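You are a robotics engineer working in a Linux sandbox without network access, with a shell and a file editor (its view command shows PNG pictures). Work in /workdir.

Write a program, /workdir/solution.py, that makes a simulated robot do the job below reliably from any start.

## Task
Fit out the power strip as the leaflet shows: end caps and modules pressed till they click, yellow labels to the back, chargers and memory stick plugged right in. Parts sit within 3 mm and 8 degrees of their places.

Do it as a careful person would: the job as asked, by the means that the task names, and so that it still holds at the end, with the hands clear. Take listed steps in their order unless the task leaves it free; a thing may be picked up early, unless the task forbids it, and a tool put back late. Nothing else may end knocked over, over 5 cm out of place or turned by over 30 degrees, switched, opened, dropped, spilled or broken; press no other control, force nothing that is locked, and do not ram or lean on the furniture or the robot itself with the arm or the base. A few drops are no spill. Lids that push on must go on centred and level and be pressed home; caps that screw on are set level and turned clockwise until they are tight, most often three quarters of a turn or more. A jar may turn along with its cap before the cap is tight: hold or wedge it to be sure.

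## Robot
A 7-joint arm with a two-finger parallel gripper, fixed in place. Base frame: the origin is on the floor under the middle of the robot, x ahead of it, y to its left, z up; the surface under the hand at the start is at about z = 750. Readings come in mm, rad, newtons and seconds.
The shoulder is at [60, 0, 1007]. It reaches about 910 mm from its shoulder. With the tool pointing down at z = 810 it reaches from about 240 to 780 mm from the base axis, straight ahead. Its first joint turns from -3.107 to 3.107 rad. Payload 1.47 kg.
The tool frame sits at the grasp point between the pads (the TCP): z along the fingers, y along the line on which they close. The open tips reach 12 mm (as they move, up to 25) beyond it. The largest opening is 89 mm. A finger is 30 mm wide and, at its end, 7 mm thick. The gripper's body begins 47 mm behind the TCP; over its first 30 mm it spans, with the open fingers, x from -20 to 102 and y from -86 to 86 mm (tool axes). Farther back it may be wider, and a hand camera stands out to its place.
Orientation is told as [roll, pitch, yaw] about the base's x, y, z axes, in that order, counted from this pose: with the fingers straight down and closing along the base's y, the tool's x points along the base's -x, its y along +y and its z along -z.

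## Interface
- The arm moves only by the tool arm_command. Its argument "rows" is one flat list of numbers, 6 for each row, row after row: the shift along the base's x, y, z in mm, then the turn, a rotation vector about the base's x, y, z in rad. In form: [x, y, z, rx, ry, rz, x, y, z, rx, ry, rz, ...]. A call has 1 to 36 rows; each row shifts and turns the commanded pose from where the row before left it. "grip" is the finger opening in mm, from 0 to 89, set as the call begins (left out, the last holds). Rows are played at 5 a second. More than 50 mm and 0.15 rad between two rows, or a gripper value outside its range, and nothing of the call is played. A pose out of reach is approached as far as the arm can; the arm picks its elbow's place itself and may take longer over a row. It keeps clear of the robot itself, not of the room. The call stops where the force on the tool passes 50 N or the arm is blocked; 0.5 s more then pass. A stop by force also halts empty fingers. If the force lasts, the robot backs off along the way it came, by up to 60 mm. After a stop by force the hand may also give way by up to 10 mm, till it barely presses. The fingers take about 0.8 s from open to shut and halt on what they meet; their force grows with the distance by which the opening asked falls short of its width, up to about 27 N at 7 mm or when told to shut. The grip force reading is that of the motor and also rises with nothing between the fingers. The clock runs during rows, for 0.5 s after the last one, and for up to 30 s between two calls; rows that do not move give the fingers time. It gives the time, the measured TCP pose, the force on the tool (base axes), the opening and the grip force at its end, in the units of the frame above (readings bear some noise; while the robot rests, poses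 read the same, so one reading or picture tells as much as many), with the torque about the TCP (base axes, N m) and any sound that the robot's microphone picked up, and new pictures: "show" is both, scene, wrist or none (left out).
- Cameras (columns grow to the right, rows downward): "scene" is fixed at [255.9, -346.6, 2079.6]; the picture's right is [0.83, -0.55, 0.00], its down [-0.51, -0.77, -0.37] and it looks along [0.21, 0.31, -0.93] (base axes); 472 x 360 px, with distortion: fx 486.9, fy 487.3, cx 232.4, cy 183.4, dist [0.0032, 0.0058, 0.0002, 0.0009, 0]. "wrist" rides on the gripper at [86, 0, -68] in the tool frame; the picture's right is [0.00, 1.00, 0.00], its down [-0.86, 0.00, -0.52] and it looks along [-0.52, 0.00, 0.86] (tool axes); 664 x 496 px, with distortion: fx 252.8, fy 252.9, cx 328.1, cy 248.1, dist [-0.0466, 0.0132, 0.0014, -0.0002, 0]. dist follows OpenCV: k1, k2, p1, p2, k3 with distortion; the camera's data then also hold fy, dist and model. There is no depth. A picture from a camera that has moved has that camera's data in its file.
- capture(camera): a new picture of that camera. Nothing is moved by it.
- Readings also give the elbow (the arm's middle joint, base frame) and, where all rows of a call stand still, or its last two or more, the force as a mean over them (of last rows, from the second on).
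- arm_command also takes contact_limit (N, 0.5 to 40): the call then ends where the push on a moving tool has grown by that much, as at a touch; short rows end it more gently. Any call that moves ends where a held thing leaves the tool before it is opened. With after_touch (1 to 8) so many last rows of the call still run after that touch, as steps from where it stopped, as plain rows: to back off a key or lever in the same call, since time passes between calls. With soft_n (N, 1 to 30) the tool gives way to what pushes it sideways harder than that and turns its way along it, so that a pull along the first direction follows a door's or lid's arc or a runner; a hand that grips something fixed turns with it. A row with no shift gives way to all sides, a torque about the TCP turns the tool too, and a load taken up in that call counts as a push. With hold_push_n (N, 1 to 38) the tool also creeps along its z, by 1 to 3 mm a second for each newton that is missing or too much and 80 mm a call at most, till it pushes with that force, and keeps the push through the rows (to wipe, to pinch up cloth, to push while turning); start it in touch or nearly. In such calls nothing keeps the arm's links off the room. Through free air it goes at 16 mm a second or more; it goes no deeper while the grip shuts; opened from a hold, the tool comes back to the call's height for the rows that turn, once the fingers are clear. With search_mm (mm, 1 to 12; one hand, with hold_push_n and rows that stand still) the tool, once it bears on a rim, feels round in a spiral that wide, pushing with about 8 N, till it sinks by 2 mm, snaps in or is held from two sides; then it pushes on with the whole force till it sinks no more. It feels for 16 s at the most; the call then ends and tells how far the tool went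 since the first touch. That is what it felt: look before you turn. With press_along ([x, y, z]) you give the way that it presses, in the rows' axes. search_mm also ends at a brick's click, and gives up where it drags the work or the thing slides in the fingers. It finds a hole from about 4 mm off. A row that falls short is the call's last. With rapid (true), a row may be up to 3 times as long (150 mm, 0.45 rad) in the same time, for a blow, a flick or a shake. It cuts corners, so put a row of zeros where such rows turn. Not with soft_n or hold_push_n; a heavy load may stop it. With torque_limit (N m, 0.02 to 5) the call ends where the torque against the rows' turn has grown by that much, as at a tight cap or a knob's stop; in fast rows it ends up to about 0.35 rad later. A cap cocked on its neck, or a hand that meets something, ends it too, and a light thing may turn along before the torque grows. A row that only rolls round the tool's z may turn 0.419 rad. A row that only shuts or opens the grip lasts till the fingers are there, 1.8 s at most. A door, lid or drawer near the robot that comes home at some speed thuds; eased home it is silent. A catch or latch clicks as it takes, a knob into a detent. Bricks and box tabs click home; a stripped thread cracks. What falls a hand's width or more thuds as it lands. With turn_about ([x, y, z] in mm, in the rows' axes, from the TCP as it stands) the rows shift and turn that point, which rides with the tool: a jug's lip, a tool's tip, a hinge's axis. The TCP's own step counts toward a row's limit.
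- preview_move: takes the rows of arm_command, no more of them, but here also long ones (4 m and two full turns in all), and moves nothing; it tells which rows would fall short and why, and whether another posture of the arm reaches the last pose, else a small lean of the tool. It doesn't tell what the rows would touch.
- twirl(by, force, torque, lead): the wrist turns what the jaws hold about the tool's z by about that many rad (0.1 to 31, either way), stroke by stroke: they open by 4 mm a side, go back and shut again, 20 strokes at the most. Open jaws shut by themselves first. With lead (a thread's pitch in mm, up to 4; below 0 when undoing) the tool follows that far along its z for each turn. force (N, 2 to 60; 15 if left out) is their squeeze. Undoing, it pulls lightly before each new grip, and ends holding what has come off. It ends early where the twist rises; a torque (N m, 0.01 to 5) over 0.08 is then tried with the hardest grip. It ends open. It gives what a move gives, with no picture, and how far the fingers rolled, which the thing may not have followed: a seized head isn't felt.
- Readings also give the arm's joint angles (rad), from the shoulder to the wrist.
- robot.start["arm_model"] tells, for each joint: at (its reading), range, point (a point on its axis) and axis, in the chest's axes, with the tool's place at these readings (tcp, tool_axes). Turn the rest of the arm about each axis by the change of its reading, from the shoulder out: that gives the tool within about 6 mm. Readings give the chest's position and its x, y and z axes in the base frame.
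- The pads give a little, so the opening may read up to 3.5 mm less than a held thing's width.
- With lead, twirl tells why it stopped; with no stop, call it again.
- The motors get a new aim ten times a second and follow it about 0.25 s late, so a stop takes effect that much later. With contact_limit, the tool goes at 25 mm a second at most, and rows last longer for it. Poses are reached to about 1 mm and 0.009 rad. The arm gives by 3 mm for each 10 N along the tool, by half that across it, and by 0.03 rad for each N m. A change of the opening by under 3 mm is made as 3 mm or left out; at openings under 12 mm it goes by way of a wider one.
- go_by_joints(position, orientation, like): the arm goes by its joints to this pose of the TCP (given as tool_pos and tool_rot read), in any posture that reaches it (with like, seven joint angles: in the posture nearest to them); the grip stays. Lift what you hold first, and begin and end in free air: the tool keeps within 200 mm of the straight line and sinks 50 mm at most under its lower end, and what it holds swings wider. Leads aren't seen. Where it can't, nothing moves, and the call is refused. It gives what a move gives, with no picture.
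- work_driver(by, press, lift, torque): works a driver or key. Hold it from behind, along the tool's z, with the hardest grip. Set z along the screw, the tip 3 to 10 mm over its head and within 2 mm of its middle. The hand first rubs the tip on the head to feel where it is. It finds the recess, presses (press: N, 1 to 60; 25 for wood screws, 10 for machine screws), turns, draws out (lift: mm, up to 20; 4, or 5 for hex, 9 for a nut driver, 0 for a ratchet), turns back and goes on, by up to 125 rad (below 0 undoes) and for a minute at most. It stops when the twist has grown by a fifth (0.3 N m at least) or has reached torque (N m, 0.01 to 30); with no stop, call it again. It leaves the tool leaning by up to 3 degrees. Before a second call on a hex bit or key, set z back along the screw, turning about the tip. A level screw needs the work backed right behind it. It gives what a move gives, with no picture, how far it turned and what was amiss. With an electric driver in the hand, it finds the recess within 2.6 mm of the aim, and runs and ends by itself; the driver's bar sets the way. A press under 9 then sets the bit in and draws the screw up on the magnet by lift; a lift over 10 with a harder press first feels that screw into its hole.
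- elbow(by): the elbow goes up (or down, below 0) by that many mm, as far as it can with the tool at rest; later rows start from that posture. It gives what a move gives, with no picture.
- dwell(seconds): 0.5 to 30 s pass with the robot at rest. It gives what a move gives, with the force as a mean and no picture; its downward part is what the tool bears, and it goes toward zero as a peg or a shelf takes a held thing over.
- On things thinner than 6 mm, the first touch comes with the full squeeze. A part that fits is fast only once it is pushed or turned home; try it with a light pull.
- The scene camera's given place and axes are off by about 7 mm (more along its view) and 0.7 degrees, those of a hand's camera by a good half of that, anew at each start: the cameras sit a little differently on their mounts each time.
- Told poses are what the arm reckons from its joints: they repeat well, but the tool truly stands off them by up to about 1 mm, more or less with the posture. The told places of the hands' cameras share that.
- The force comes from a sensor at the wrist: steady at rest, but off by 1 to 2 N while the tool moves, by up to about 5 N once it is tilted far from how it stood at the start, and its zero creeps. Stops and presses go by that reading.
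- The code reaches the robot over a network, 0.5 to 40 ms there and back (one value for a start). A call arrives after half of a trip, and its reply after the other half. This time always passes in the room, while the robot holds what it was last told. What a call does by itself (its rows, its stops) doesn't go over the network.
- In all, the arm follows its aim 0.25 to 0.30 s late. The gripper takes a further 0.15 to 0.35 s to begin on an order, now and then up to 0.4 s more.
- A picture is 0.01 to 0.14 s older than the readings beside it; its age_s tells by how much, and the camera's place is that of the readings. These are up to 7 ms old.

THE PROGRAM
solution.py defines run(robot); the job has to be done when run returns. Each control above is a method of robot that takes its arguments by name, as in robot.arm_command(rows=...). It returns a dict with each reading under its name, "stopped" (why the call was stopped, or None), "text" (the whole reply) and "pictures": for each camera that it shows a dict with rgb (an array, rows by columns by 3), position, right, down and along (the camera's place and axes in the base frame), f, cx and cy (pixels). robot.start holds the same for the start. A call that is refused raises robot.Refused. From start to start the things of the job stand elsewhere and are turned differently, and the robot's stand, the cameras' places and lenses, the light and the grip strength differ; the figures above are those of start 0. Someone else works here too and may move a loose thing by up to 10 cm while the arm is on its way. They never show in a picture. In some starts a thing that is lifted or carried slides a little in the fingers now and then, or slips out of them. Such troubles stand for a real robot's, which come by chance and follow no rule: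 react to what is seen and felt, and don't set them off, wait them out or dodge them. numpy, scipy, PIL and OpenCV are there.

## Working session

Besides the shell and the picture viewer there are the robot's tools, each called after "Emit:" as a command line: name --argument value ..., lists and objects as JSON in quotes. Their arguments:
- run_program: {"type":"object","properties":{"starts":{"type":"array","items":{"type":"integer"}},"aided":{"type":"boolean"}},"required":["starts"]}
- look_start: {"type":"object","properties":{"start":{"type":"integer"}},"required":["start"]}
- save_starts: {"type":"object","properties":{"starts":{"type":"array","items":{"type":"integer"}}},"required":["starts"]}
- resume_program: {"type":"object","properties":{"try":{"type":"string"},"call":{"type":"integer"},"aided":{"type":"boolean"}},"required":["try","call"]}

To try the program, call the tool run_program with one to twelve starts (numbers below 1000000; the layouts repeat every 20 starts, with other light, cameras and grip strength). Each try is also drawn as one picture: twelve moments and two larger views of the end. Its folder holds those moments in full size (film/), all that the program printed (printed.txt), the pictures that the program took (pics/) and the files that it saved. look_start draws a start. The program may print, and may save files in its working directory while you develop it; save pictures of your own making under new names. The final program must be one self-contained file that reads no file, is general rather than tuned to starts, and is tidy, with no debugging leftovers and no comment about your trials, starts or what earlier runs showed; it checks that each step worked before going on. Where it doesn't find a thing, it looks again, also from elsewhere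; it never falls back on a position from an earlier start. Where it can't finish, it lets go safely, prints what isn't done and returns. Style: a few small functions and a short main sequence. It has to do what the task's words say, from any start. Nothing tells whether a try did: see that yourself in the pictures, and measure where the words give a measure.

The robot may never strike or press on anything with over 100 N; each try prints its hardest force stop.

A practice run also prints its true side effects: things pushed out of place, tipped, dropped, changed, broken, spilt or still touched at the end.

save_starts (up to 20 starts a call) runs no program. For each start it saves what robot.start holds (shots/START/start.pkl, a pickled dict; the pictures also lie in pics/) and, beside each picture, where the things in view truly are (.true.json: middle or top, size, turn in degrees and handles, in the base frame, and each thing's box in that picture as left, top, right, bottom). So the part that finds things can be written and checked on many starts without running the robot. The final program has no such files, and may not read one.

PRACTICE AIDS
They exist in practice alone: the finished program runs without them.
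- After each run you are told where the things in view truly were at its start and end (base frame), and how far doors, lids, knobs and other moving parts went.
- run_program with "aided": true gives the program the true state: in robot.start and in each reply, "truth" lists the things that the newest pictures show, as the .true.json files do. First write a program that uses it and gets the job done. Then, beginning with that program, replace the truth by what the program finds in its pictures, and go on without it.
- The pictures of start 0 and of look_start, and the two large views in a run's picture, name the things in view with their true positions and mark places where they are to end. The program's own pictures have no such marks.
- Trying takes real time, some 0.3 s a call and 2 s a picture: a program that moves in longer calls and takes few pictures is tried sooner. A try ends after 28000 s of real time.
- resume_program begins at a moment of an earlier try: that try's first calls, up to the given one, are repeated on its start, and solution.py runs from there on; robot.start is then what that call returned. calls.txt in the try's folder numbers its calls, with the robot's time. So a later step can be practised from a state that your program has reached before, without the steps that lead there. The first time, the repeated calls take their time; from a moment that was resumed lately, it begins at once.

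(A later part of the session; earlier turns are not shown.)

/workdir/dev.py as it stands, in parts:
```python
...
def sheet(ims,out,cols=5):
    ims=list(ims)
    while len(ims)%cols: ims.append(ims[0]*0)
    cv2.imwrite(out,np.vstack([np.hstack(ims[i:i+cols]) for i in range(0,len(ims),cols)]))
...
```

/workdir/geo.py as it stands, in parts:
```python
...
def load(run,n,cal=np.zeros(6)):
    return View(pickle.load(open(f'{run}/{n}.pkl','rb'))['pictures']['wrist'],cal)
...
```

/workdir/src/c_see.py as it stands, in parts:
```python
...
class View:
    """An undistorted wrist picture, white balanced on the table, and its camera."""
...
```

Emit:
run_program --starts '[0,1,2,3,4,5,6,7,8,9,10,11]' --aided true

```text
start 0: the program ran to its end; ended at 16 s after 15 calls; force stops 0; side effects: none; picture: runs/008_start0/film.png
truly, at the start (base frame, mm): power strip middle [586.0, 2.0, 771.0], turned -81.0 degrees; end cap middle [566.0, -240.0, 776.0], turned -97.0 degrees; end cap middle [566.0, -325.0, 776.0], turned -80.0 degrees; switch module middle [619.0, 327.0, 773.0], turned -80.0 degrees; white socket module middle [627.0, 249.0, 773.0], turned -90.0 degrees; orange socket module middle [610.0, 404.0, 773.0], turned -75.0 degrees; usb module middle [538.0, 288.0, 773.0], turned -87.0 degrees; network module middle [526.0, 397.0, 773.0], turned -79.0 degrees; video module middle [562.0, 229.0, 764.0], turned -104.0 degrees; blank module middle [532.0, 343.0, 773.0], turned -82.0 degrees; white charger middle [653.0, -295.0, 791.0], turned -90.0 degrees; black charger middle [653.0, -225.0, 791.0], turned -90.0 degrees; memory stick middle [653.0, -367.0, 791.0], turned -90.0 degrees; parts tray middle [599.0, 325.0, 755.0],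 turned -84.0 degrees; leaflet middle [861.0, 98.0, 883.0], turned -83.0 degrees; spray head middle [816.0, -236.0, 884.0], turned -71.0 degrees
truly, at the end (base frame, mm): power strip middle [586.0, 2.0, 771.0], turned -81.0 degrees; end cap middle [566.0, -240.0, 776.0], turned -97.0 degrees; end cap middle [566.0, -325.0, 776.0], turned -80.0 degrees; switch module middle [619.0, 327.0, 773.0], turned -80.0 degrees; white socket module middle [627.0, 249.0, 773.0], turned -90.0 degrees; orange socket module middle [610.0, 404.0, 773.0], turned -75.0 degrees; usb module middle [538.0, 288.0, 773.0], turned -87.0 degrees; network module middle [526.0, 397.0, 773.0], turned -79.0 degrees; video module middle [562.0, 229.0, 764.0], turned -104.0 degrees; blank module middle [532.0, 343.0, 773.0], turned -82.0 degrees; white charger middle [653.0, -295.0, 791.0], turned -90.0 degrees; black charger middle [653.0, -225.0, 791.0], turned -90.0 degrees; memory stick middle [653.0, -367.0, 791.0], turned -90.0 degrees; spray head middle [816.0, -236.0, 884.0], turned -71.0 degrees; leaflet middle [861.0, 98.0, 883.0], turned -83.0 degrees; spray trigger middle [826.0, -265.0, 960.0], turned to -0.0 degrees (shut 0.0, open 19.0)
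truly, parts that move: spray trigger turns from 0 (shut) to 19 (open) degrees: -0 at the start, -0 to -0 on the way, -0 at the end
pen': [0.0, 19.0]}], 'pictures': {}}
{'stopped': None, 'text': 'every row is in reach', 'every row is in reach': '', 'truth': [{'name': 'power strip', 'centre': [586.0, 2.0, 771.0], 'size': [310.0, 85.0, 42.0], 'yaw': -81.0, 'tilt': 0, 'foot_top_z': [750.0, 792.0]}, {'name': 'end cap', 'centre': [566.0, -240.0, 776.0], 'size': [26.0, 58.0, 45.0], 'yaw': -97.0, 'tilt': 0, 'foot_top_z': [754.0, 799.0]}, {'name': 'end cap', 'centre': [566.0, -325.0, 776.0], 'size': [26.0, 58.0, 45.0], 'yaw': -80.0, 'tilt': 0, 'foot_top_z': [754.0, 799.0]}, {'name': 'switch module', 'centre': [619.0, 327.0, 773.0], 'size': [45.0, 45.0, 39.0], 'yaw': -80.0, 'tilt': 0, 'foot_top_z': [754.0, 793.0]}, {'name': 'white socket module', 'centre': [627.0, 249.0, 773.0], 'size': [45.0, 45.0, 39.0], 'yaw': -90.0, 'tilt': 0, 'foot_top_z': [754.0, 793.0]}, {'name': 'orange socket module', 'centre': [610.0, 404.0, 773.0], 'size': [45.0, 45.0, 39.0], 'yaw': -75.0, 'tilt': 0, 'foot_top_z': [754.0, 793.0]}, {'name': 'usb module', 'centre': [538.0, 288.0, 773.0], 'size': [22.0, 45.0, 39.0], 'yaw': -87.0, 'tilt': 0, 'foot_top_z': [754.0, 793.0]}, {'name': 'network module', 'centre': [526.0, 397.0, 773.0], 'size': [22.0, 45.0, 39.0], 'yaw': -79.0, 'tilt': 0, 'foot_top_z': [754.0, 793.0]}, {'name': 'video module', 'centre': [562.0, 229.0, 764.0], 'size': [22.0, 45.0, 39.0], 'yaw': -104.0, 'tilt': 85, 'foot_top_z': [752.0, 777.0]}, {'name': 'blank module', 'centre': [532.0, 343.0, 773.0], 'size': [22.0, 45.0, 39.0], 'yaw': -82.0, 'tilt': 0, 'foot_top_z': [754.0, 793.0]}, {'name': 'white charger', 'centre': [653.0, -295.0, 791.0], 'size': [36.0, 20.0, 69.0], 'yaw': -90.0, 'tilt': 0, 'foot_top_z':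 [757.0, 826.0]}, {'name': 'black charger', 'centre': [653.0, -225.0, 791.0], 'size': [36.0, 20.0, 69.0], 'yaw': -90.0, 'tilt': 0, 'foot_top_z': [757.0, 826.0]}, {'name': 'memory stick', 'centre': [653.0, -367.0, 791.0], 'size': [9.0, 18.0, 55.0], 'yaw': -90.0, 'tilt': 0, 'foot_top_z': [764.0, 819.0]}, {'name': 'spray head', 'centre': [816.0, -236.0, 884.0], 'size': [94.0, 34.0, 244.0], 'yaw': -71.0, 'tilt': 0, 'foot_top_z': [762.0, 1006.0]}, {'name': 'leaflet', 'centre': [861.0, 98.0, 883.0], 'size': [420.0, 193.0, 265.0], 'yaw': -83.0, 'tilt': 0, 'foot_top_z': [750.0, 1015.0]}, {'name': 'spray trigger', 'centre': [826.0, -265.0, 960.0], 'handles': [[827.0, -269.0, 946.0]], 'moves': 'turns', 'axis': [0.95, 0.33, 0.0], 'pivot': [826.0, -265.0, 986.0], 'now': -0.0, 'shut_open': [0.0, 19.0]}], 'pictures': {}}

start 1: the program ran to its end; ended at 14 s after 12 calls; force stops 0; side effects: none; picture: runs/008_start1/film.png
truly, at the start (base frame, mm): power strip middle [620.0, 60.0, 771.0], turned -90.0 degrees; end cap middle [585.0, -225.0, 776.0], turned -84.0 degrees; end cap middle [604.0, -308.0, 776.0], turned -67.0 degrees; switch module middle [685.0, 365.0, 773.0], turned -86.0 degrees; white socket module middle [685.0, 287.0, 773.0], turned -96.0 degrees; orange socket module middle [685.0, 443.0, 773.0], turned -81.0 degrees; usb module middle [600.0, 335.0, 773.0], turned -93.0 degrees; network module middle [600.0, 445.0, 773.0], turned -85.0 degrees; video module middle [526.0, 155.0, 760.0], turned 17.0 degrees; blank module middle [600.0, 390.0, 773.0], turned -88.0 degrees; white charger middle [682.0, -259.0, 791.0], turned -77.0 degrees; black charger middle [667.0, -191.0, 791.0], turned -77.0 degrees; memory stick middle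 [699.0, -329.0, 791.0], turned -77.0 degrees; parts tray middle [658.0, -265.0, 763.0], turned -77.0 degrees; spray head middle [866.0, -186.0, 884.0], turned -71.0 degrees; spray trigger middle [876.0, -215.0, 960.0], turned to -0.0 degrees (shut 0.0, open 19.0)
truly, at the end (base frame, mm): power strip middle [620.0, 60.0, 771.0], turned -90.0 degrees; end cap middle [585.0, -225.0, 776.0], turned -84.0 degrees; end cap middle [604.0, -308.0, 776.0], turned -67.0 degrees; switch module middle [685.0, 365.0, 773.0], turned -86.0 degrees; white socket module middle [685.0, 287.0, 773.0], turned -96.0 degrees; orange socket module middle [685.0, 443.0, 773.0], turned -81.0 degrees; usb module middle [600.0, 335.0, 773.0], turned -93.0 degrees; network module middle [600.0, 445.0, 773.0], turned -85.0 degrees; video module middle [526.0, 155.0, 760.0], turned 17.0 degrees; blank module middle [600.0, 390.0, 773.0], turned -88.0 degrees; white charger middle [682.0, -259.0, 791.0], turned -77.0 degrees; black charger middle [667.0, -191.0, 791.0], turned -77.0 degrees; memory stick middle [699.0, -329.0, 791.0], turned -77.0 degrees; parts tray middle [658.0, -265.0, 763.0], turned -77.0 degrees; cloth middle [621.0, -636.0, 752.0], its own corners [[490.0, -440.0, 751.0], [540.0, -454.0, 751.0], [844.0, -661.0, 751.0], [831.0, -578.0, 751.0]], 54% lying open; spray nozzle middle [883.0, -237.0, 995.0], turned to 0.0 degrees (shut 0.0, open 90.0)
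truly, parts that move: spray trigger turns from 0 (shut) to 19 (open) degrees: -0 at the start, -0 to -0 on the way, -0 at the end; spray nozzle turns from 0 (shut) to 90 (open) degrees: 0 at the start, 0 to 0 on the way, 0 at the end

start 2: the program ran to its end; ended at 13 s after 11 calls; force stops 0; side effects: none; picture: runs/008_start2/film.png
truly, at the start (base frame, mm): power strip middle [520.0, 60.0, 771.0], turned -90.0 degrees; end cap middle [483.0, -222.0, 776.0], turned -109.0 degrees; end cap middle [465.0, -305.0, 776.0], turned -92.0 degrees; switch module middle [557.0, 379.0, 773.0], turned -91.0 degrees; white socket module middle [550.0, 301.0, 773.0], turned -101.0 degrees; orange socket module middle [563.0, 457.0, 773.0], turned -86.0 degrees; usb module middle [469.0, 356.0, 773.0], turned -98.0 degrees; network module middle [478.0, 466.0, 773.0], turned -90.0 degrees; video module middle [476.0, 297.0, 764.0], turned 82.0 degrees; blank module middle [474.0, 411.0, 773.0], turned -93.0 degrees; white charger middle [556.0, -295.0, 791.0], turned -102.0 degrees; black charger middle [572.0, -227.0, 791.0], turned -102.0 degrees; memory stick middle [541.0, -365.0, 791.0], turned -102.0 degrees; parts tray middle [537.0, 381.0, 755.0], turned -95.0 degrees
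truly, at the end (base frame, mm): power strip middle [520.0, 60.0, 771.0], turned -90.0 degrees; end cap middle [483.0, -222.0, 776.0], turned -109.0 degrees; end cap middle [465.0, -305.0, 776.0], turned -92.0 degrees; switch module middle [557.0, 379.0, 773.0], turned -91.0 degrees; white socket module middle [550.0, 301.0, 773.0], turned -101.0 degrees; orange socket module middle [563.0, 457.0, 773.0], turned -86.0 degrees; usb module middle [469.0, 356.0, 773.0], turned -98.0 degrees; network module middle [478.0, 466.0, 773.0], turned -90.0 degrees; video module middle [476.0, 297.0, 764.0], turned 82.0 degrees; blank module middle [474.0, 411.0, 773.0], turned -93.0 degrees; white charger middle [556.0, -295.0, 791.0], turned -102.0 degrees; black charger middle [572.0, -227.0, 791.0], turned -102.0 degrees; memory stick middle [541.0, -365.0, 791.0], turned -102.0 degrees; parts tray middle [532.0, -289.0, 763.0], turned -102.0 degrees; spray nozzle middle [783.0, -237.0, 995.0], turned to 0.0 degrees (shut 0.0, open 90.0); spray trigger middle [776.0, -215.0, 960.0], turned to -0.0 degrees (shut 0.0, open 19.0)
truly, parts that move: spray trigger turns from 0 (shut) to 19 (open) degrees: -0 at the start, -0 to -0 on the way, -0 at the end; spray nozzle turns from 0 (shut) to 90 (open) degrees: 0 at the start, 0 to 0 on the way, 0 at the end

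start 3: the program ran to its end; ended at 14 s after 11 calls; force stops 0; side effects: none; picture: runs/008_start3/film.png
truly, at the start (base frame, mm): power strip middle [520.0, 60.0, 771.0], turned -90.0 degrees; end cap middle [518.0, -198.0, 776.0], turned -101.0 degrees; end cap middle [511.0, -282.0, 776.0], turned -84.0 degrees; switch module middle [585.0, 365.0, 773.0], turned -86.0 degrees; white socket module middle [585.0, 287.0, 773.0], turned -96.0 degrees; orange socket module middle [585.0, 443.0, 773.0], turned -81.0 degrees; usb module middle [500.0, 335.0, 773.0], turned -93.0 degrees; network module middle [500.0, 445.0, 773.0], turned -85.0 degrees; video module middle [404.0, 168.0, 760.0], turned -101.0 degrees; blank module middle [500.0, 390.0, 773.0], turned -88.0 degrees; white charger middle [600.0, -259.0, 791.0], turned -94.0 degrees; black charger middle [605.0, -189.0, 791.0], turned -94.0 degrees; memory stick middle [595.0, -331.0, 791.0], turned -94.0 degrees; spray head middle [766.0, -186.0, 884.0], turned -71.0 degrees; parts tray middle [575.0, -257.0, 763.0], turned -94.0 degrees; spray trigger middle [776.0, -215.0, 960.0], turned to -0.0 degrees (shut 0.0, open 19.0)
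truly, at the end (base frame, mm): power strip middle [520.0, 60.0, 771.0], turned -90.0 degrees; end cap middle [518.0, -198.0, 776.0], turned -101.0 degrees; end cap middle [511.0, -282.0, 776.0], turned -84.0 degrees; switch module middle [585.0, 365.0, 773.0], turned -86.0 degrees; white socket module middle [585.0, 287.0, 773.0], turned -96.0 degrees; orange socket module middle [585.0, 443.0, 773.0], turned -81.0 degrees; usb module middle [500.0, 335.0, 773.0], turned -93.0 degrees; network module middle [500.0, 445.0, 773.0], turned -85.0 degrees; video module middle [404.0, 168.0, 760.0], turned -101.0 degrees; blank module middle [500.0, 390.0, 773.0], turned -88.0 degrees; white charger middle [600.0, -259.0, 791.0], turned -94.0 degrees; black charger middle [605.0, -189.0, 791.0], turned -94.0 degrees; memory stick middle [595.0, -331.0, 791.0], turned -94.0 degrees; parts tray middle [575.0, -257.0, 763.0], turned -94.0 degrees; spray head middle [766.0, -186.0, 884.0], turned -71.0 degrees; spray bottle middle [764.0, -181.0, 850.0], turned -71.0 degrees
truly, parts that move: spray trigger turns from 0 (shut) to 19 (open) degrees: -0 at the start, -0 to -0 on the way, -0 at the end

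start 4: the program ran to its end; ended at 13 s after 11 calls; force stops 0; side effects: none; picture: runs/008_start4/film.png
truly, at the start (base frame, mm): power strip middle [545.0, -51.0, 771.0], turned -74.0 degrees; end cap middle [497.0, -318.0, 776.0], turned -106.0 degrees; end cap middle [483.0, -402.0, 776.0], turned -89.0 degrees; switch module middle [585.0, 265.0, 773.0], turned -86.0 degrees; white socket module middle [585.0, 187.0, 773.0], turned -96.0 degrees; orange socket module middle [585.0, 343.0, 773.0], turned -81.0 degrees; usb module middle [500.0, 235.0, 773.0], turned -93.0 degrees; network module middle [500.0, 345.0, 773.0], turned -85.0 degrees; video module middle [425.0, 159.0, 760.0], turned 27.0 degrees; blank module middle [500.0, 290.0, 773.0], turned -88.0 degrees; white charger middle [574.0, -386.0, 791.0], turned -99.0 degrees; black charger middle [585.0, -317.0, 791.0], turned -99.0 degrees; memory stick middle [562.0, -458.0, 791.0], turned -99.0 degrees; parts tray middle [565.0, 265.0, 755.0], turned -90.0 degrees
truly, at the end (base frame, mm): power strip middle [545.0, -51.0, 771.0], turned -74.0 degrees; end cap middle [497.0, -318.0, 776.0], turned -106.0 degrees; end cap middle [483.0, -402.0, 776.0], turned -89.0 degrees; switch module middle [585.0, 265.0, 773.0], turned -86.0 degrees; white socket module middle [585.0, 187.0, 773.0], turned -96.0 degrees; orange socket module middle [585.0, 343.0, 773.0], turned -81.0 degrees; usb module middle [500.0, 235.0, 773.0], turned -93.0 degrees; network module middle [500.0, 345.0, 773.0], turned -85.0 degrees; video module middle [425.0, 159.0, 760.0], turned 27.0 degrees; blank module middle [500.0, 290.0, 773.0], turned -88.0 degrees; white charger middle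 [574.0, -386.0, 791.0], turned -99.0 degrees; black charger middle [585.0, -317.0, 791.0], turned -99.0 degrees; memory stick middle [562.0, -458.0, 791.0], turned -99.0 degrees; parts tray middle [549.0, -382.0, 763.0], turned -99.0 degrees; spray head middle [766.0, -286.0, 884.0], turned -71.0 degrees; spray trigger middle [776.0, -315.0, 960.0], turned to -0.0 degrees (shut 0.0, open 19.0)
truly, parts that move: spray trigger turns from 0 (shut) to 19 (open) degrees: -0 at the start, -0 to -0 on the way, -0 at the end; spray nozzle turns from 0 (shut) to 90 (open) degrees: 0 at the start, 0 to 0 on the way, 0 at the end

start 5: the program ran to its end; ended at 14 s after 12 calls; force stops 0; side effects: none; picture: runs/008_start5/film.png
truly, at the start (base frame, mm): power strip middle [570.0, 110.0, 771.0], turned -90.0 degrees; end cap middle [513.0, -149.0, 776.0], turned -91.0 degrees; end cap middle [523.0, -233.0, 776.0], turned -74.0 degrees; switch module middle [635.0, 415.0, 773.0], turned -86.0 degrees; white socket module middle [635.0, 337.0, 773.0], turned -96.0 degrees; orange socket module middle [635.0, 493.0, 773.0], turned -81.0 degrees; usb module middle [550.0, 385.0, 773.0], turned -93.0 degrees; network module middle [550.0, 495.0, 773.0], turned -85.0 degrees; video module middle [440.0, 218.0, 760.0], turned -75.0 degrees; blank module middle [550.0, 440.0, 773.0], turned -88.0 degrees; white charger middle [606.0, -194.0, 791.0], turned -84.0 degrees; black charger middle [598.0, -124.0, 791.0], turned -84.0 degrees; memory stick middle [614.0, -265.0, 791.0], turned -84.0 degrees; parts tray middle [615.0, 415.0, 755.0], turned -90.0 degrees
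truly, at the end (base frame, mm): power strip middle [570.0, 110.0, 771.0], turned -90.0 degrees; end cap middle [513.0, -149.0, 776.0], turned -91.0 degrees; end cap middle [523.0, -233.0, 776.0], turned -74.0 degrees; switch module middle [635.0, 415.0, 773.0], turned -86.0 degrees; white socket module middle [635.0, 337.0, 773.0], turned -96.0 degrees; orange socket module middle [635.0, 493.0, 773.0], turned -81.0 degrees; usb module middle [550.0, 385.0, 773.0], turned -93.0 degrees; network module middle [550.0, 495.0, 773.0], turned -85.0 degrees; video module middle [440.0, 218.0, 760.0], turned -75.0 degrees; blank module middle [550.0, 440.0, 773.0], turned -88.0 degrees; white charger middle [606.0, -194.0, 791.0], turned -84.0 degrees; black charger middle [598.0, -124.0, 791.0], turned -84.0 degrees; memory stick middle [614.0, -265.0, 791.0], turned -84.0 degrees; parts tray middle [581.0, -197.0, 763.0], turned -84.0 degrees; cloth middle [571.0, -586.0, 752.0], its own corners [[440.0, -390.0, 751.0], [490.0, -404.0, 751.0], [794.0, -611.0, 751.0], [781.0, -528.0, 751.0]], 54% lying open; spray nozzle middle [833.0, -187.0, 995.0], turned to 0.0 degrees (shut 0.0, open 90.0)
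truly, parts that move: spray nozzle turns from 0 (shut) to 90 (open) degrees: 0 at the start, 0 to 0 on the way, 0 at the end

start 6: the program ran to its end; ended at 14 s after 12 calls; force stops 0; side effects: none; picture: runs/008_start6/film.png
truly, at the start (base frame, mm): power strip middle [520.0, 110.0, 771.0], turned -90.0 degrees; end cap middle [520.0, -131.0, 776.0], turned -99.0 degrees; end cap middle [517.0, -216.0, 776.0], turned -82.0 degrees; switch module middle [585.0, 415.0, 773.0], turned -86.0 degrees; white socket module middle [585.0, 337.0, 773.0], turned -96.0 degrees; orange socket module middle [585.0, 493.0, 773.0], turned -81.0 degrees; usb module middle [500.0, 385.0, 773.0], turned -93.0 degrees; network module middle [500.0, 495.0, 773.0], turned -85.0 degrees; video module middle [422.0, 226.0, 760.0], turned 83.0 degrees; blank module middle [500.0, 440.0, 773.0], turned -88.0 degrees; white charger middle [605.0, -190.0, 791.0], turned -92.0 degrees; black charger middle [608.0, -120.0, 791.0], turned -92.0 degrees; memory stick middle [602.0, -262.0, 791.0], turned -92.0 degrees; parts tray middle [580.0, -189.0, 763.0], turned -92.0 degrees; spray head middle [766.0, -136.0, 884.0], turned -71.0 degrees; spray bottle middle [764.0, -131.0, 850.0], turned -71.0 degrees
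truly, at the end (base frame, mm): power strip middle [520.0, 110.0, 771.0], turned -90.0 degrees; end cap middle [520.0, -131.0, 776.0], turned -99.0 degrees; end cap middle [517.0, -216.0, 776.0], turned -82.0 degrees; switch module middle [585.0, 415.0, 773.0], turned -86.0 degrees; white socket module middle [585.0, 337.0, 773.0], turned -96.0 degrees; orange socket module middle [585.0, 493.0, 773.0], turned -81.0 degrees; usb module middle [500.0, 385.0, 773.0], turned -93.0 degrees; network module middle [500.0, 495.0, 773.0], turned -85.0 degrees; video module middle [422.0, 226.0, 760.0], turned 83.0 degrees; blank module middle [500.0, 440.0, 773.0], turned -88.0 degrees; white charger middle [605.0, -190.0, 791.0], turned -92.0 degrees; black charger middle [608.0, -120.0, 791.0], turned -92.0 degrees; memory stick middle [602.0, -262.0, 791.0], turned -92.0 degrees; parts tray middle [580.0, -189.0, 763.0], turned -92.0 degrees; cloth middle [521.0, -586.0, 752.0], its own corners [[390.0, -390.0, 751.0], [440.0, -404.0, 751.0], [744.0, -611.0, 751.0], [731.0, -528.0, 751.0]], 54% lying open; spray head middle [766.0, -136.0, 884.0], turned -71.0 degrees

start 7: the program ran to its end; ended at 13 s after 11 calls; force stops 0; side effects: none; picture: runs/008_start7/film.png
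truly, at the start (base frame, mm): power strip middle [520.0, 10.0, 771.0], turned -90.0 degrees; end cap middle [484.0, -272.0, 776.0], turned -104.0 degrees; end cap middle [473.0, -356.0, 776.0], turned -87.0 degrees; switch module middle [585.0, 315.0, 773.0], turned -86.0 degrees; white socket module middle [585.0, 237.0, 773.0], turned -96.0 degrees; orange socket module middle [585.0, 393.0, 773.0], turned -81.0 degrees; usb module middle [500.0, 285.0, 773.0], turned -93.0 degrees; network module middle [500.0, 395.0, 773.0], turned -85.0 degrees; video module middle [382.0, 255.0, 760.0], turned 150.0 degrees; blank module middle [500.0, 340.0, 773.0], turned -88.0 degrees; white charger middle [563.0, -337.0, 791.0], turned -97.0 degrees; black charger middle [572.0, -268.0, 791.0], turned -97.0 degrees; memory stick middle [554.0, -409.0, 791.0], turned -97.0 degrees; parts tray middle [565.0, 315.0, 755.0], turned -90.0 degrees
truly, at the end (base frame, mm): power strip middle [520.0, 10.0, 771.0], turned -90.0 degrees; end cap middle [484.0, -272.0, 776.0], turned -104.0 degrees; end cap middle [473.0, -356.0, 776.0], turned -87.0 degrees; switch module middle [585.0, 315.0, 773.0], turned -86.0 degrees; white socket module middle [585.0, 237.0, 773.0], turned -96.0 degrees; orange socket module middle [585.0, 393.0, 773.0], turned -81.0 degrees; usb module middle [500.0, 285.0, 773.0], turned -93.0 degrees; network module middle [500.0, 395.0, 773.0], turned -85.0 degrees; video module middle [382.0, 255.0, 760.0], turned 150.0 degrees; blank module middle [500.0, 340.0, 773.0], turned -88.0 degrees; white charger middle [563.0, -337.0, 791.0], turned -97.0 degrees; black charger middle [572.0, -268.0, 791.0], turned -97.0 degrees; memory stick middle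 [554.0, -409.0, 791.0], turned -97.0 degrees; parts tray middle [539.0, -334.0, 763.0], turned -97.0 degrees; spray head middle [766.0, -236.0, 884.0], turned -71.0 degrees; spray bottle middle [764.0, -231.0, 850.0], turned -71.0 degrees

start 8: the program ran to its end; ended at 15 s after 12 calls; force stops 0; side effects: none; picture: runs/008_start8/film.png
truly, at the start (base frame, mm): power strip middle [584.0, 39.0, 771.0], turned 47.0 degrees; end cap middle [524.0, -211.0, 776.0], turned -97.0 degrees; end cap middle [524.0, -296.0, 776.0], turned -80.0 degrees; switch module middle [635.0, 365.0, 773.0], turned -86.0 degrees; white socket module middle [635.0, 287.0, 773.0], turned -96.0 degrees; orange socket module middle [635.0, 443.0, 773.0], turned -81.0 degrees; usb module middle [550.0, 335.0, 773.0], turned -93.0 degrees; network module middle [550.0, 445.0, 773.0], turned -85.0 degrees; video module middle [446.0, 255.0, 760.0], turned 161.0 degrees; blank module middle [550.0, 390.0, 773.0], turned -88.0 degrees; white charger middle [611.0, -266.0, 791.0], turned -90.0 degrees; black charger middle [611.0, -196.0, 791.0], turned -90.0 degrees; memory stick middle [611.0, -338.0, 791.0], turned -90.0 degrees; parts tray middle [586.0, -266.0, 763.0], turned -90.0 degrees; spray head middle [816.0, -186.0, 884.0], turned -71.0 degrees; spray trigger middle [826.0, -215.0, 960.0], turned to -0.0 degrees (shut 0.0, open 19.0)
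truly, at the end (base frame, mm): power strip middle [584.0, 39.0, 771.0], turned 47.0 degrees; end cap middle [524.0, -211.0, 776.0], turned -97.0 degrees; end cap middle [524.0, -296.0, 776.0], turned -80.0 degrees; switch module middle [635.0, 365.0, 773.0], turned -86.0 degrees; white socket module middle [635.0, 287.0, 773.0], turned -96.0 degrees; orange socket module middle [635.0, 443.0, 773.0], turned -81.0 degrees; usb module middle [550.0, 335.0, 773.0], turned -93.0 degrees; network module middle [550.0, 445.0, 773.0], turned -85.0 degrees; video module middle [446.0, 255.0, 760.0], turned 161.0 degrees; blank module middle [550.0, 390.0, 773.0], turned -88.0 degrees; white charger middle [611.0, -266.0, 791.0], turned -90.0 degrees; black charger middle [611.0, -196.0, 791.0], turned -90.0 degrees; memory stick middle [611.0, -338.0, 791.0], turned -90.0 degrees; parts tray middle [586.0, -266.0, 763.0], turned -90.0 degrees; spray head middle [816.0, -186.0, 884.0], turned -71.0 degrees; cloth middle [571.0, -636.0, 752.0], its own corners [[440.0, -440.0, 751.0], [490.0, -454.0, 751.0], [794.0, -661.0, 751.0], [781.0, -578.0, 751.0]], 54% lying open
truly, parts that move: spray trigger turns from 0 (shut) to 19 (open) degrees: -0 at the start, -0 to -0 on the way, -0 at the end

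start 9: the program ran to its end; ended at 14 s after 12 calls; force stops 0; side effects: none; picture: runs/008_start9/film.png
truly, at the start (base frame, mm): power strip middle [540.0, -30.0, 771.0], turned -99.0 degrees; end cap middle [509.0, -299.0, 776.0], turned -109.0 degrees; end cap middle [491.0, -383.0, 776.0], turned -92.0 degrees; switch module middle [561.0, 311.0, 773.0], turned -75.0 degrees; white socket module middle [575.0, 235.0, 773.0], turned -85.0 degrees; orange socket module middle [547.0, 388.0, 773.0], turned -70.0 degrees; usb module middle [483.0, 266.0, 773.0], turned -82.0 degrees; network module middle [463.0, 375.0, 773.0], turned -74.0 degrees; video module middle [414.0, 178.0, 760.0], turned 0.0 degrees; blank module middle [473.0, 321.0, 773.0], turned -77.0 degrees; white charger middle [583.0, -371.0, 791.0], turned -102.0 degrees; black charger middle [597.0, -302.0, 791.0], turned -102.0 degrees; memory stick middle [568.0, -441.0, 791.0], turned -102.0 degrees; parts tray middle [541.0, 308.0, 755.0], turned -79.0 degrees
truly, at the end (base frame, mm): power strip middle [540.0, -30.0, 771.0], turned -99.0 degrees; end cap middle [509.0, -299.0, 776.0], turned -109.0 degrees; end cap middle [491.0, -383.0, 776.0], turned -92.0 degrees; switch module middle [561.0, 311.0, 773.0], turned -75.0 degrees; white socket module middle [575.0, 235.0, 773.0], turned -85.0 degrees; orange socket module middle [547.0, 388.0, 773.0], turned -70.0 degrees; usb module middle [483.0, 266.0, 773.0], turned -82.0 degrees; video module middle [414.0, 178.0, 760.0], turned 0.0 degrees; white charger middle [583.0, -371.0, 791.0], turned -102.0 degrees; black charger middle [597.0, -302.0, 791.0], turned -102.0 degrees; memory stick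 middle [568.0, -441.0, 791.0], turned -102.0 degrees; parts tray middle [558.0, -366.0, 763.0], turned -102.0 degrees; spray head middle [766.0, -286.0, 884.0], turned -71.0 degrees; spray trigger middle [776.0, -315.0, 960.0], turned to -0.0 degrees (shut 0.0, open 19.0); spray nozzle middle [783.0, -337.0, 995.0], turned to 0.0 degrees (shut 0.0, open 90.0); spray bottle middle [764.0, -281.0, 850.0], turned -71.0 degrees
truly, parts that move: spray trigger turns from 0 (shut) to 19 (open) degrees: -0 at the start, -0 to -0 on the way, -0 at the end; spray nozzle turns from 0 (shut) to 90 (open) degrees: 0 at the start, 0 to 0 on the way, 0 at the end

start 10: the program ran to its end; ended at 14 s after 11 calls; force stops 0; side effects: none; picture: runs/008_start10/film.png
truly, at the start (base frame, mm): power strip middle [570.0, 110.0, 771.0], turned -90.0 degrees; end cap middle [543.0, -143.0, 776.0], turned -113.0 degrees; end cap middle [519.0, -225.0, 776.0], turned -96.0 degrees; switch module middle [635.0, 415.0, 773.0], turned -86.0 degrees; white socket module middle [635.0, 337.0, 773.0], turned -96.0 degrees; orange socket module middle [635.0, 493.0, 773.0], turned -81.0 degrees; usb module middle [550.0, 385.0, 773.0], turned -93.0 degrees; network module middle [550.0, 495.0, 773.0], turned -85.0 degrees; video module middle [450.0, 176.0, 760.0], turned -62.0 degrees; blank module middle [550.0, 440.0, 773.0], turned -88.0 degrees; white charger middle [611.0, -220.0, 791.0], turned -106.0 degrees; black charger middle [631.0, -153.0, 791.0], turned -106.0 degrees; memory stick middle [592.0, -289.0, 791.0], turned -106.0 degrees; parts tray middle [587.0, -213.0, 763.0], turned -106.0 degrees; spray head middle [816.0, -136.0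, 884.0], turned -71.0 degrees; spray trigger middle [826.0, -165.0, 960.0], turned to -0.0 degrees (shut 0.0, open 19.0)
truly, at the end (base frame, mm): power strip middle [570.0, 110.0, 771.0], turned -90.0 degrees; end cap middle [543.0, -143.0, 776.0], turned -113.0 degrees; end cap middle [519.0, -225.0, 776.0], turned -96.0 degrees; switch module middle [635.0, 415.0, 773.0], turned -86.0 degrees; white socket module middle [635.0, 337.0, 773.0], turned -96.0 degrees; orange socket module middle [635.0, 493.0, 773.0], turned -81.0 degrees; usb module middle [550.0, 385.0, 773.0], turned -93.0 degrees; network module middle [550.0, 495.0, 773.0], turned -85.0 degrees; video module middle [450.0, 176.0, 760.0], turned -62.0 degrees; blank module middle [550.0, 440.0, 773.0], turned -88.0 degrees; white charger middle [611.0, -220.0, 791.0], turned -106.0 degrees; black charger middle [631.0, -153.0, 791.0], turned -106.0 degrees; memory stick middle [592.0, -289.0, 791.0], turned -106.0 degrees; parts tray middle [587.0, -213.0, 763.0], turned -106.0 degrees; cloth middle [571.0, -586.0, 752.0], its own corners [[440.0, -390.0, 751.0], [490.0, -404.0, 751.0], [794.0, -611.0, 751.0], [781.0, -528.0, 751.0]], 54% lying open; spray head middle [816.0, -136.0, 884.0], turned -71.0 degrees
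truly, parts that move: spray trigger turns from 0 (shut) to 19 (open) degrees: -0 at the start, -0 to -0 on the way, -0 at the end

start 11: the program ran to its end; ended at 14 s after 12 calls; force stops 0; side effects: none; picture: runs/008_start11/film.png
truly, at the start (base frame, mm): power strip middle [547.0, 0.0, 771.0], turned 101.0 degrees; end cap middle [511.0, -244.0, 776.0], turned -101.0 degrees; end cap middle [505.0, -329.0, 776.0], turned -84.0 degrees; switch module middle [585.0, 315.0, 773.0], turned -86.0 degrees; white socket module middle [585.0, 237.0, 773.0], turned -96.0 degrees; orange socket module middle [585.0, 393.0, 773.0], turned -81.0 degrees; usb module middle [500.0, 285.0, 773.0], turned -93.0 degrees; network module middle [500.0, 395.0, 773.0], turned -85.0 degrees; video module middle [421.0, 242.0, 760.0], turned -174.0 degrees; blank module middle [500.0, 340.0, 773.0], turned -88.0 degrees; white charger middle [594.0, -306.0, 791.0], turned -94.0 degrees; black charger middle [599.0, -236.0, 791.0], turned -94.0 degrees; memory stick middle [589.0, -377.0, 791.0], turned -94.0 degrees; parts tray middle [569.0, -304.0, 763.0], turned -94.0 degrees; spray head middle [766.0, -236.0, 884.0], turned -71.0 degrees; spray trigger middle [776.0, -265.0, 960.0], turned to -0.0 degrees (shut 0.0, open 19.0)
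truly, at the end (base frame, mm): power strip middle [547.0, 0.0, 771.0], turned 101.0 degrees; end cap middle [511.0, -244.0, 776.0], turned -101.0 degrees; end cap middle [505.0, -329.0, 776.0], turned -84.0 degrees; switch module middle [585.0, 315.0, 773.0], turned -86.0 degrees; white socket module middle [585.0, 237.0, 773.0], turned -96.0 degrees; orange socket module middle [585.0, 393.0, 773.0], turned -81.0 degrees; usb module middle [500.0, 285.0, 773.0], turned -93.0 degrees; network module middle [500.0, 395.0, 773.0], turned -85.0 degrees; video module middle [421.0, 242.0, 760.0], turned -174.0 degrees; blank module middle [500.0, 340.0, 773.0], turned -88.0 degrees; white charger middle [594.0, -306.0, 791.0], turned -94.0 degrees; black charger middle [599.0, -236.0, 791.0], turned -94.0 degrees; memory stick middle [589.0, -377.0, 791.0], turned -94.0 degrees; parts tray middle [569.0, -304.0, 763.0], turned -94.0 degrees; spray head middle [766.0, -236.0, 884.0], turned -71.0 degrees; spray bottle middle [764.0, -231.0, 850.0], turned -71.0 degrees
truly, parts that move: spray trigger turns from 0 (shut) to 19 (open) degrees: -0 at the start, -0 to -0 on the way, -0 at the end
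```

```bash
cd /workdir; cut -c1-330 runs/008_start0/printed.txt; cat >> dev.py <<'EOF'
def shots(run,mount=None):
    """views of a dev run"""
    mount=np.zeros(6) if mount is None else mount; out=[]
    for d in pickle.load(open(f'{run}/shots.pkl','rb')):
        out.append(shot(run,d,mount))
    return out
def shot(run,d,mount):
    p=dict(d['pic']); p['rgb']=cv2.imread(f"{run}/pics/{d['n']+1:03d}_wrist.png" if os.path.exists(f"{run}/pics/{d['n']+1:03d}_wrist.png") else f"{run}/pics/{d['n']:03d}_wrist.png")[:,:,::-1]
    v=View(p,d['last'],mount); v.truth=d['truth']; v.n=d['n']; return v
def LOG(*a): print(*a)
def plain(v,s=1): return cv2.resize((np.clip(v.image*.8,0,1)**.6*255).astype(np.uint8)[::-1,::-1,::-1],None,fx=s,fy=s,interpolation=cv2.INTER_AREA if s<1 else cv2.INTER_CUBIC)
EOF
ls runs/008_start1/pics; cat runs/008_start1/calls.txt; python -c "
from dev import *
print([d['n'] for d in pickle.load(open('runs/008_start1/shots.pkl','rb'))])
sheet([plain(v,.6) for v in shots('runs/008_start1')],'v/a.png',3)"
```

```text
{'stopped': None, 'text': 'would fall short: row 6, 7, 8, 9 (row 6: the arm is stretched; short by 26.0 mm and 0.0 rad; no clear posture reaches the last pose from here)', 'would fall short': 'row 6, 7, 8, 9 (row 6: the arm is stretched; short by 26.0 mm and 0.0 rad; no clear posture reaches the last pose from here)', 'truth': [
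{'stopped': None, 'text': 'every row is in reach', 'every row is in reach': '', 'truth': [{'name': 'power strip', 'centre': [586.0, 2.0, 771.0], 'size': [310.0, 85.0, 42.0], 'yaw': -81.0, 'tilt': 0, 'foot_top_z': [750.0, 792.0]}, {'name': 'end cap', 'centre': [566.0, -240.0, 776.0], 'size': [26.0, 58.0, 45.0], 'yaw': -97.0, 'til
{'stopped': None, 'text': 'every row is in reach', 'every row is in reach': '', 'truth': [{'name': 'power strip', 'centre': [586.0, 2.0, 771.0], 'size': [310.0, 85.0, 42.0], 'yaw': -81.0, 'tilt': 0, 'foot_top_z': [750.0, 792.0]}, {'name': 'end cap', 'centre': [566.0, -240.0, 776.0], 'size': [26.0, 58.0, 45.0], 'yaw': -97.0, 'til
000_scene.json
000_scene.png
000_wrist.json
000_wrist.png
005_wrist.json
005_wrist.png
007_wrist.json
007_wrist.png
009_wrist.json
009_wrist.png
012_wrist.json
012_wrist.png
014_wrist.json
014_wrist.png
1 0.9 s arm_command
2 4.5 s go_by_joints
3 7.0 s arm_command
4 7.0 s capture
5 8.8 s arm_command
6 8.8 s capture
7 10.7 s arm_command
8 10.7 s capture
9 12.4 s arm_command
10 12.4 s capture
11 14.4 s arm_command
12 14.4 s capture
[4, 6, 8, 10, 12][ WARN:0@0.214] global loadsave.cpp:275 findDecoder imread_('runs/008_start1/pics/010_wrist.png'): can't open/read file: check file path/integrity
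Traceback (most recent call last):
  File "<string>", line 4, in <module>
    sheet([plain(v,.6) for v in shots('runs/008_start1')],'v/a.png',3)
                                ~~~~~^^^^^^^^^^^^^^^^^^^
  File "/workdir/dev.py", line 44, in shots
    out.append(shot(run,d,mount))
               ~~~~^^^^^^^^^^^^^
  File "/workdir/dev.py", line 47, in shot
    p=dict(d['pic']); p['rgb']=cv2.imread(f"{run}/pics/{d['n']+1:03d}_wrist.png" if os.path.exists(f"{run}/pics/{d['n']+1:03d}_wrist.png") else f"{run}/pics/{d['n']:03d}_wrist.png")[:,:,::-1]
                               ~~~~~~~~~~~~~~~~~~~~~~~~~~~~~~~~~~~~~~~~~~~~~~~~~~~~~~~~~~~~~~~~~~~~~~~~~~~~~~~~~~~~~~~~~~~~~~~~~~~~~~~~~~~~~~~~~~~~~~~~~~~~~~~~~~~~~~~~~~~~~~~~~~~~~~^^^^^^^^^^
TypeError: 'NoneType' object is not subscriptable
```

View /workdir/v/a.png

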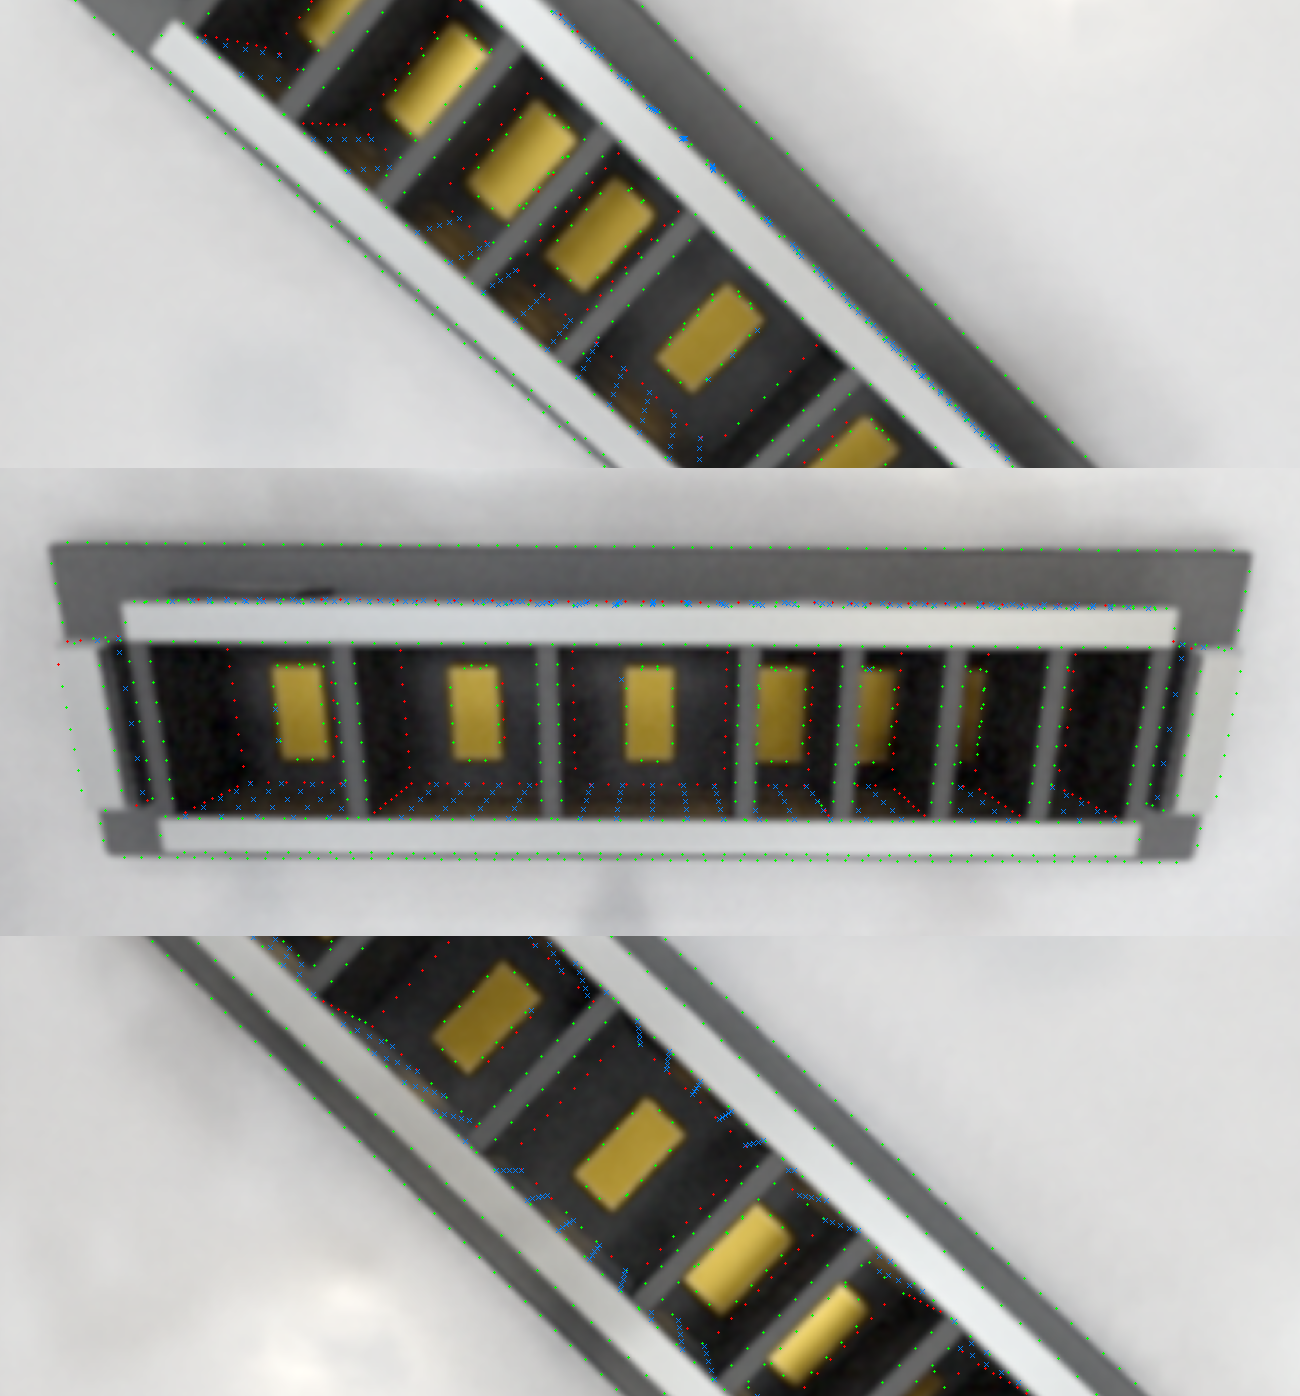

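```bash
cd /workdir; python - <<'EOF'
s=open('dev.py').read()
a=s.index('def shots(');b=s.index('def LOG')
s=s[:a]+'''def shots(run,mount=None,only=None):
    mount=np.zeros(6) if mount is None else mount; out=[]
    D=pickle.load(open(f'{run}/shots.pkl','rb')); F=sorted(glob.glob(f'{run}/pics/*_wrist.png'),key=lambda f:int(os.path.basename(f).split('_')[0]))[-len(D):]
    for d,f in zip(D,F):
        if only is not None and d['n'] not in only: continue
        p=dict(d['pic']); p['rgb']=cv2.imread(f)[:,:,::-1]
        v=View(p,d['last'],mount); v.truth=d['truth']; v.n=d['n']; out.append(v)
    return out
'''+s[b:]
open('dev.py','w').write(s)
EOF
python -c "
from dev import *
sheet([plain(v,.6) for v in shots('runs/008_start1')],'v/a.png',3)"
```

```text
(no output)
```

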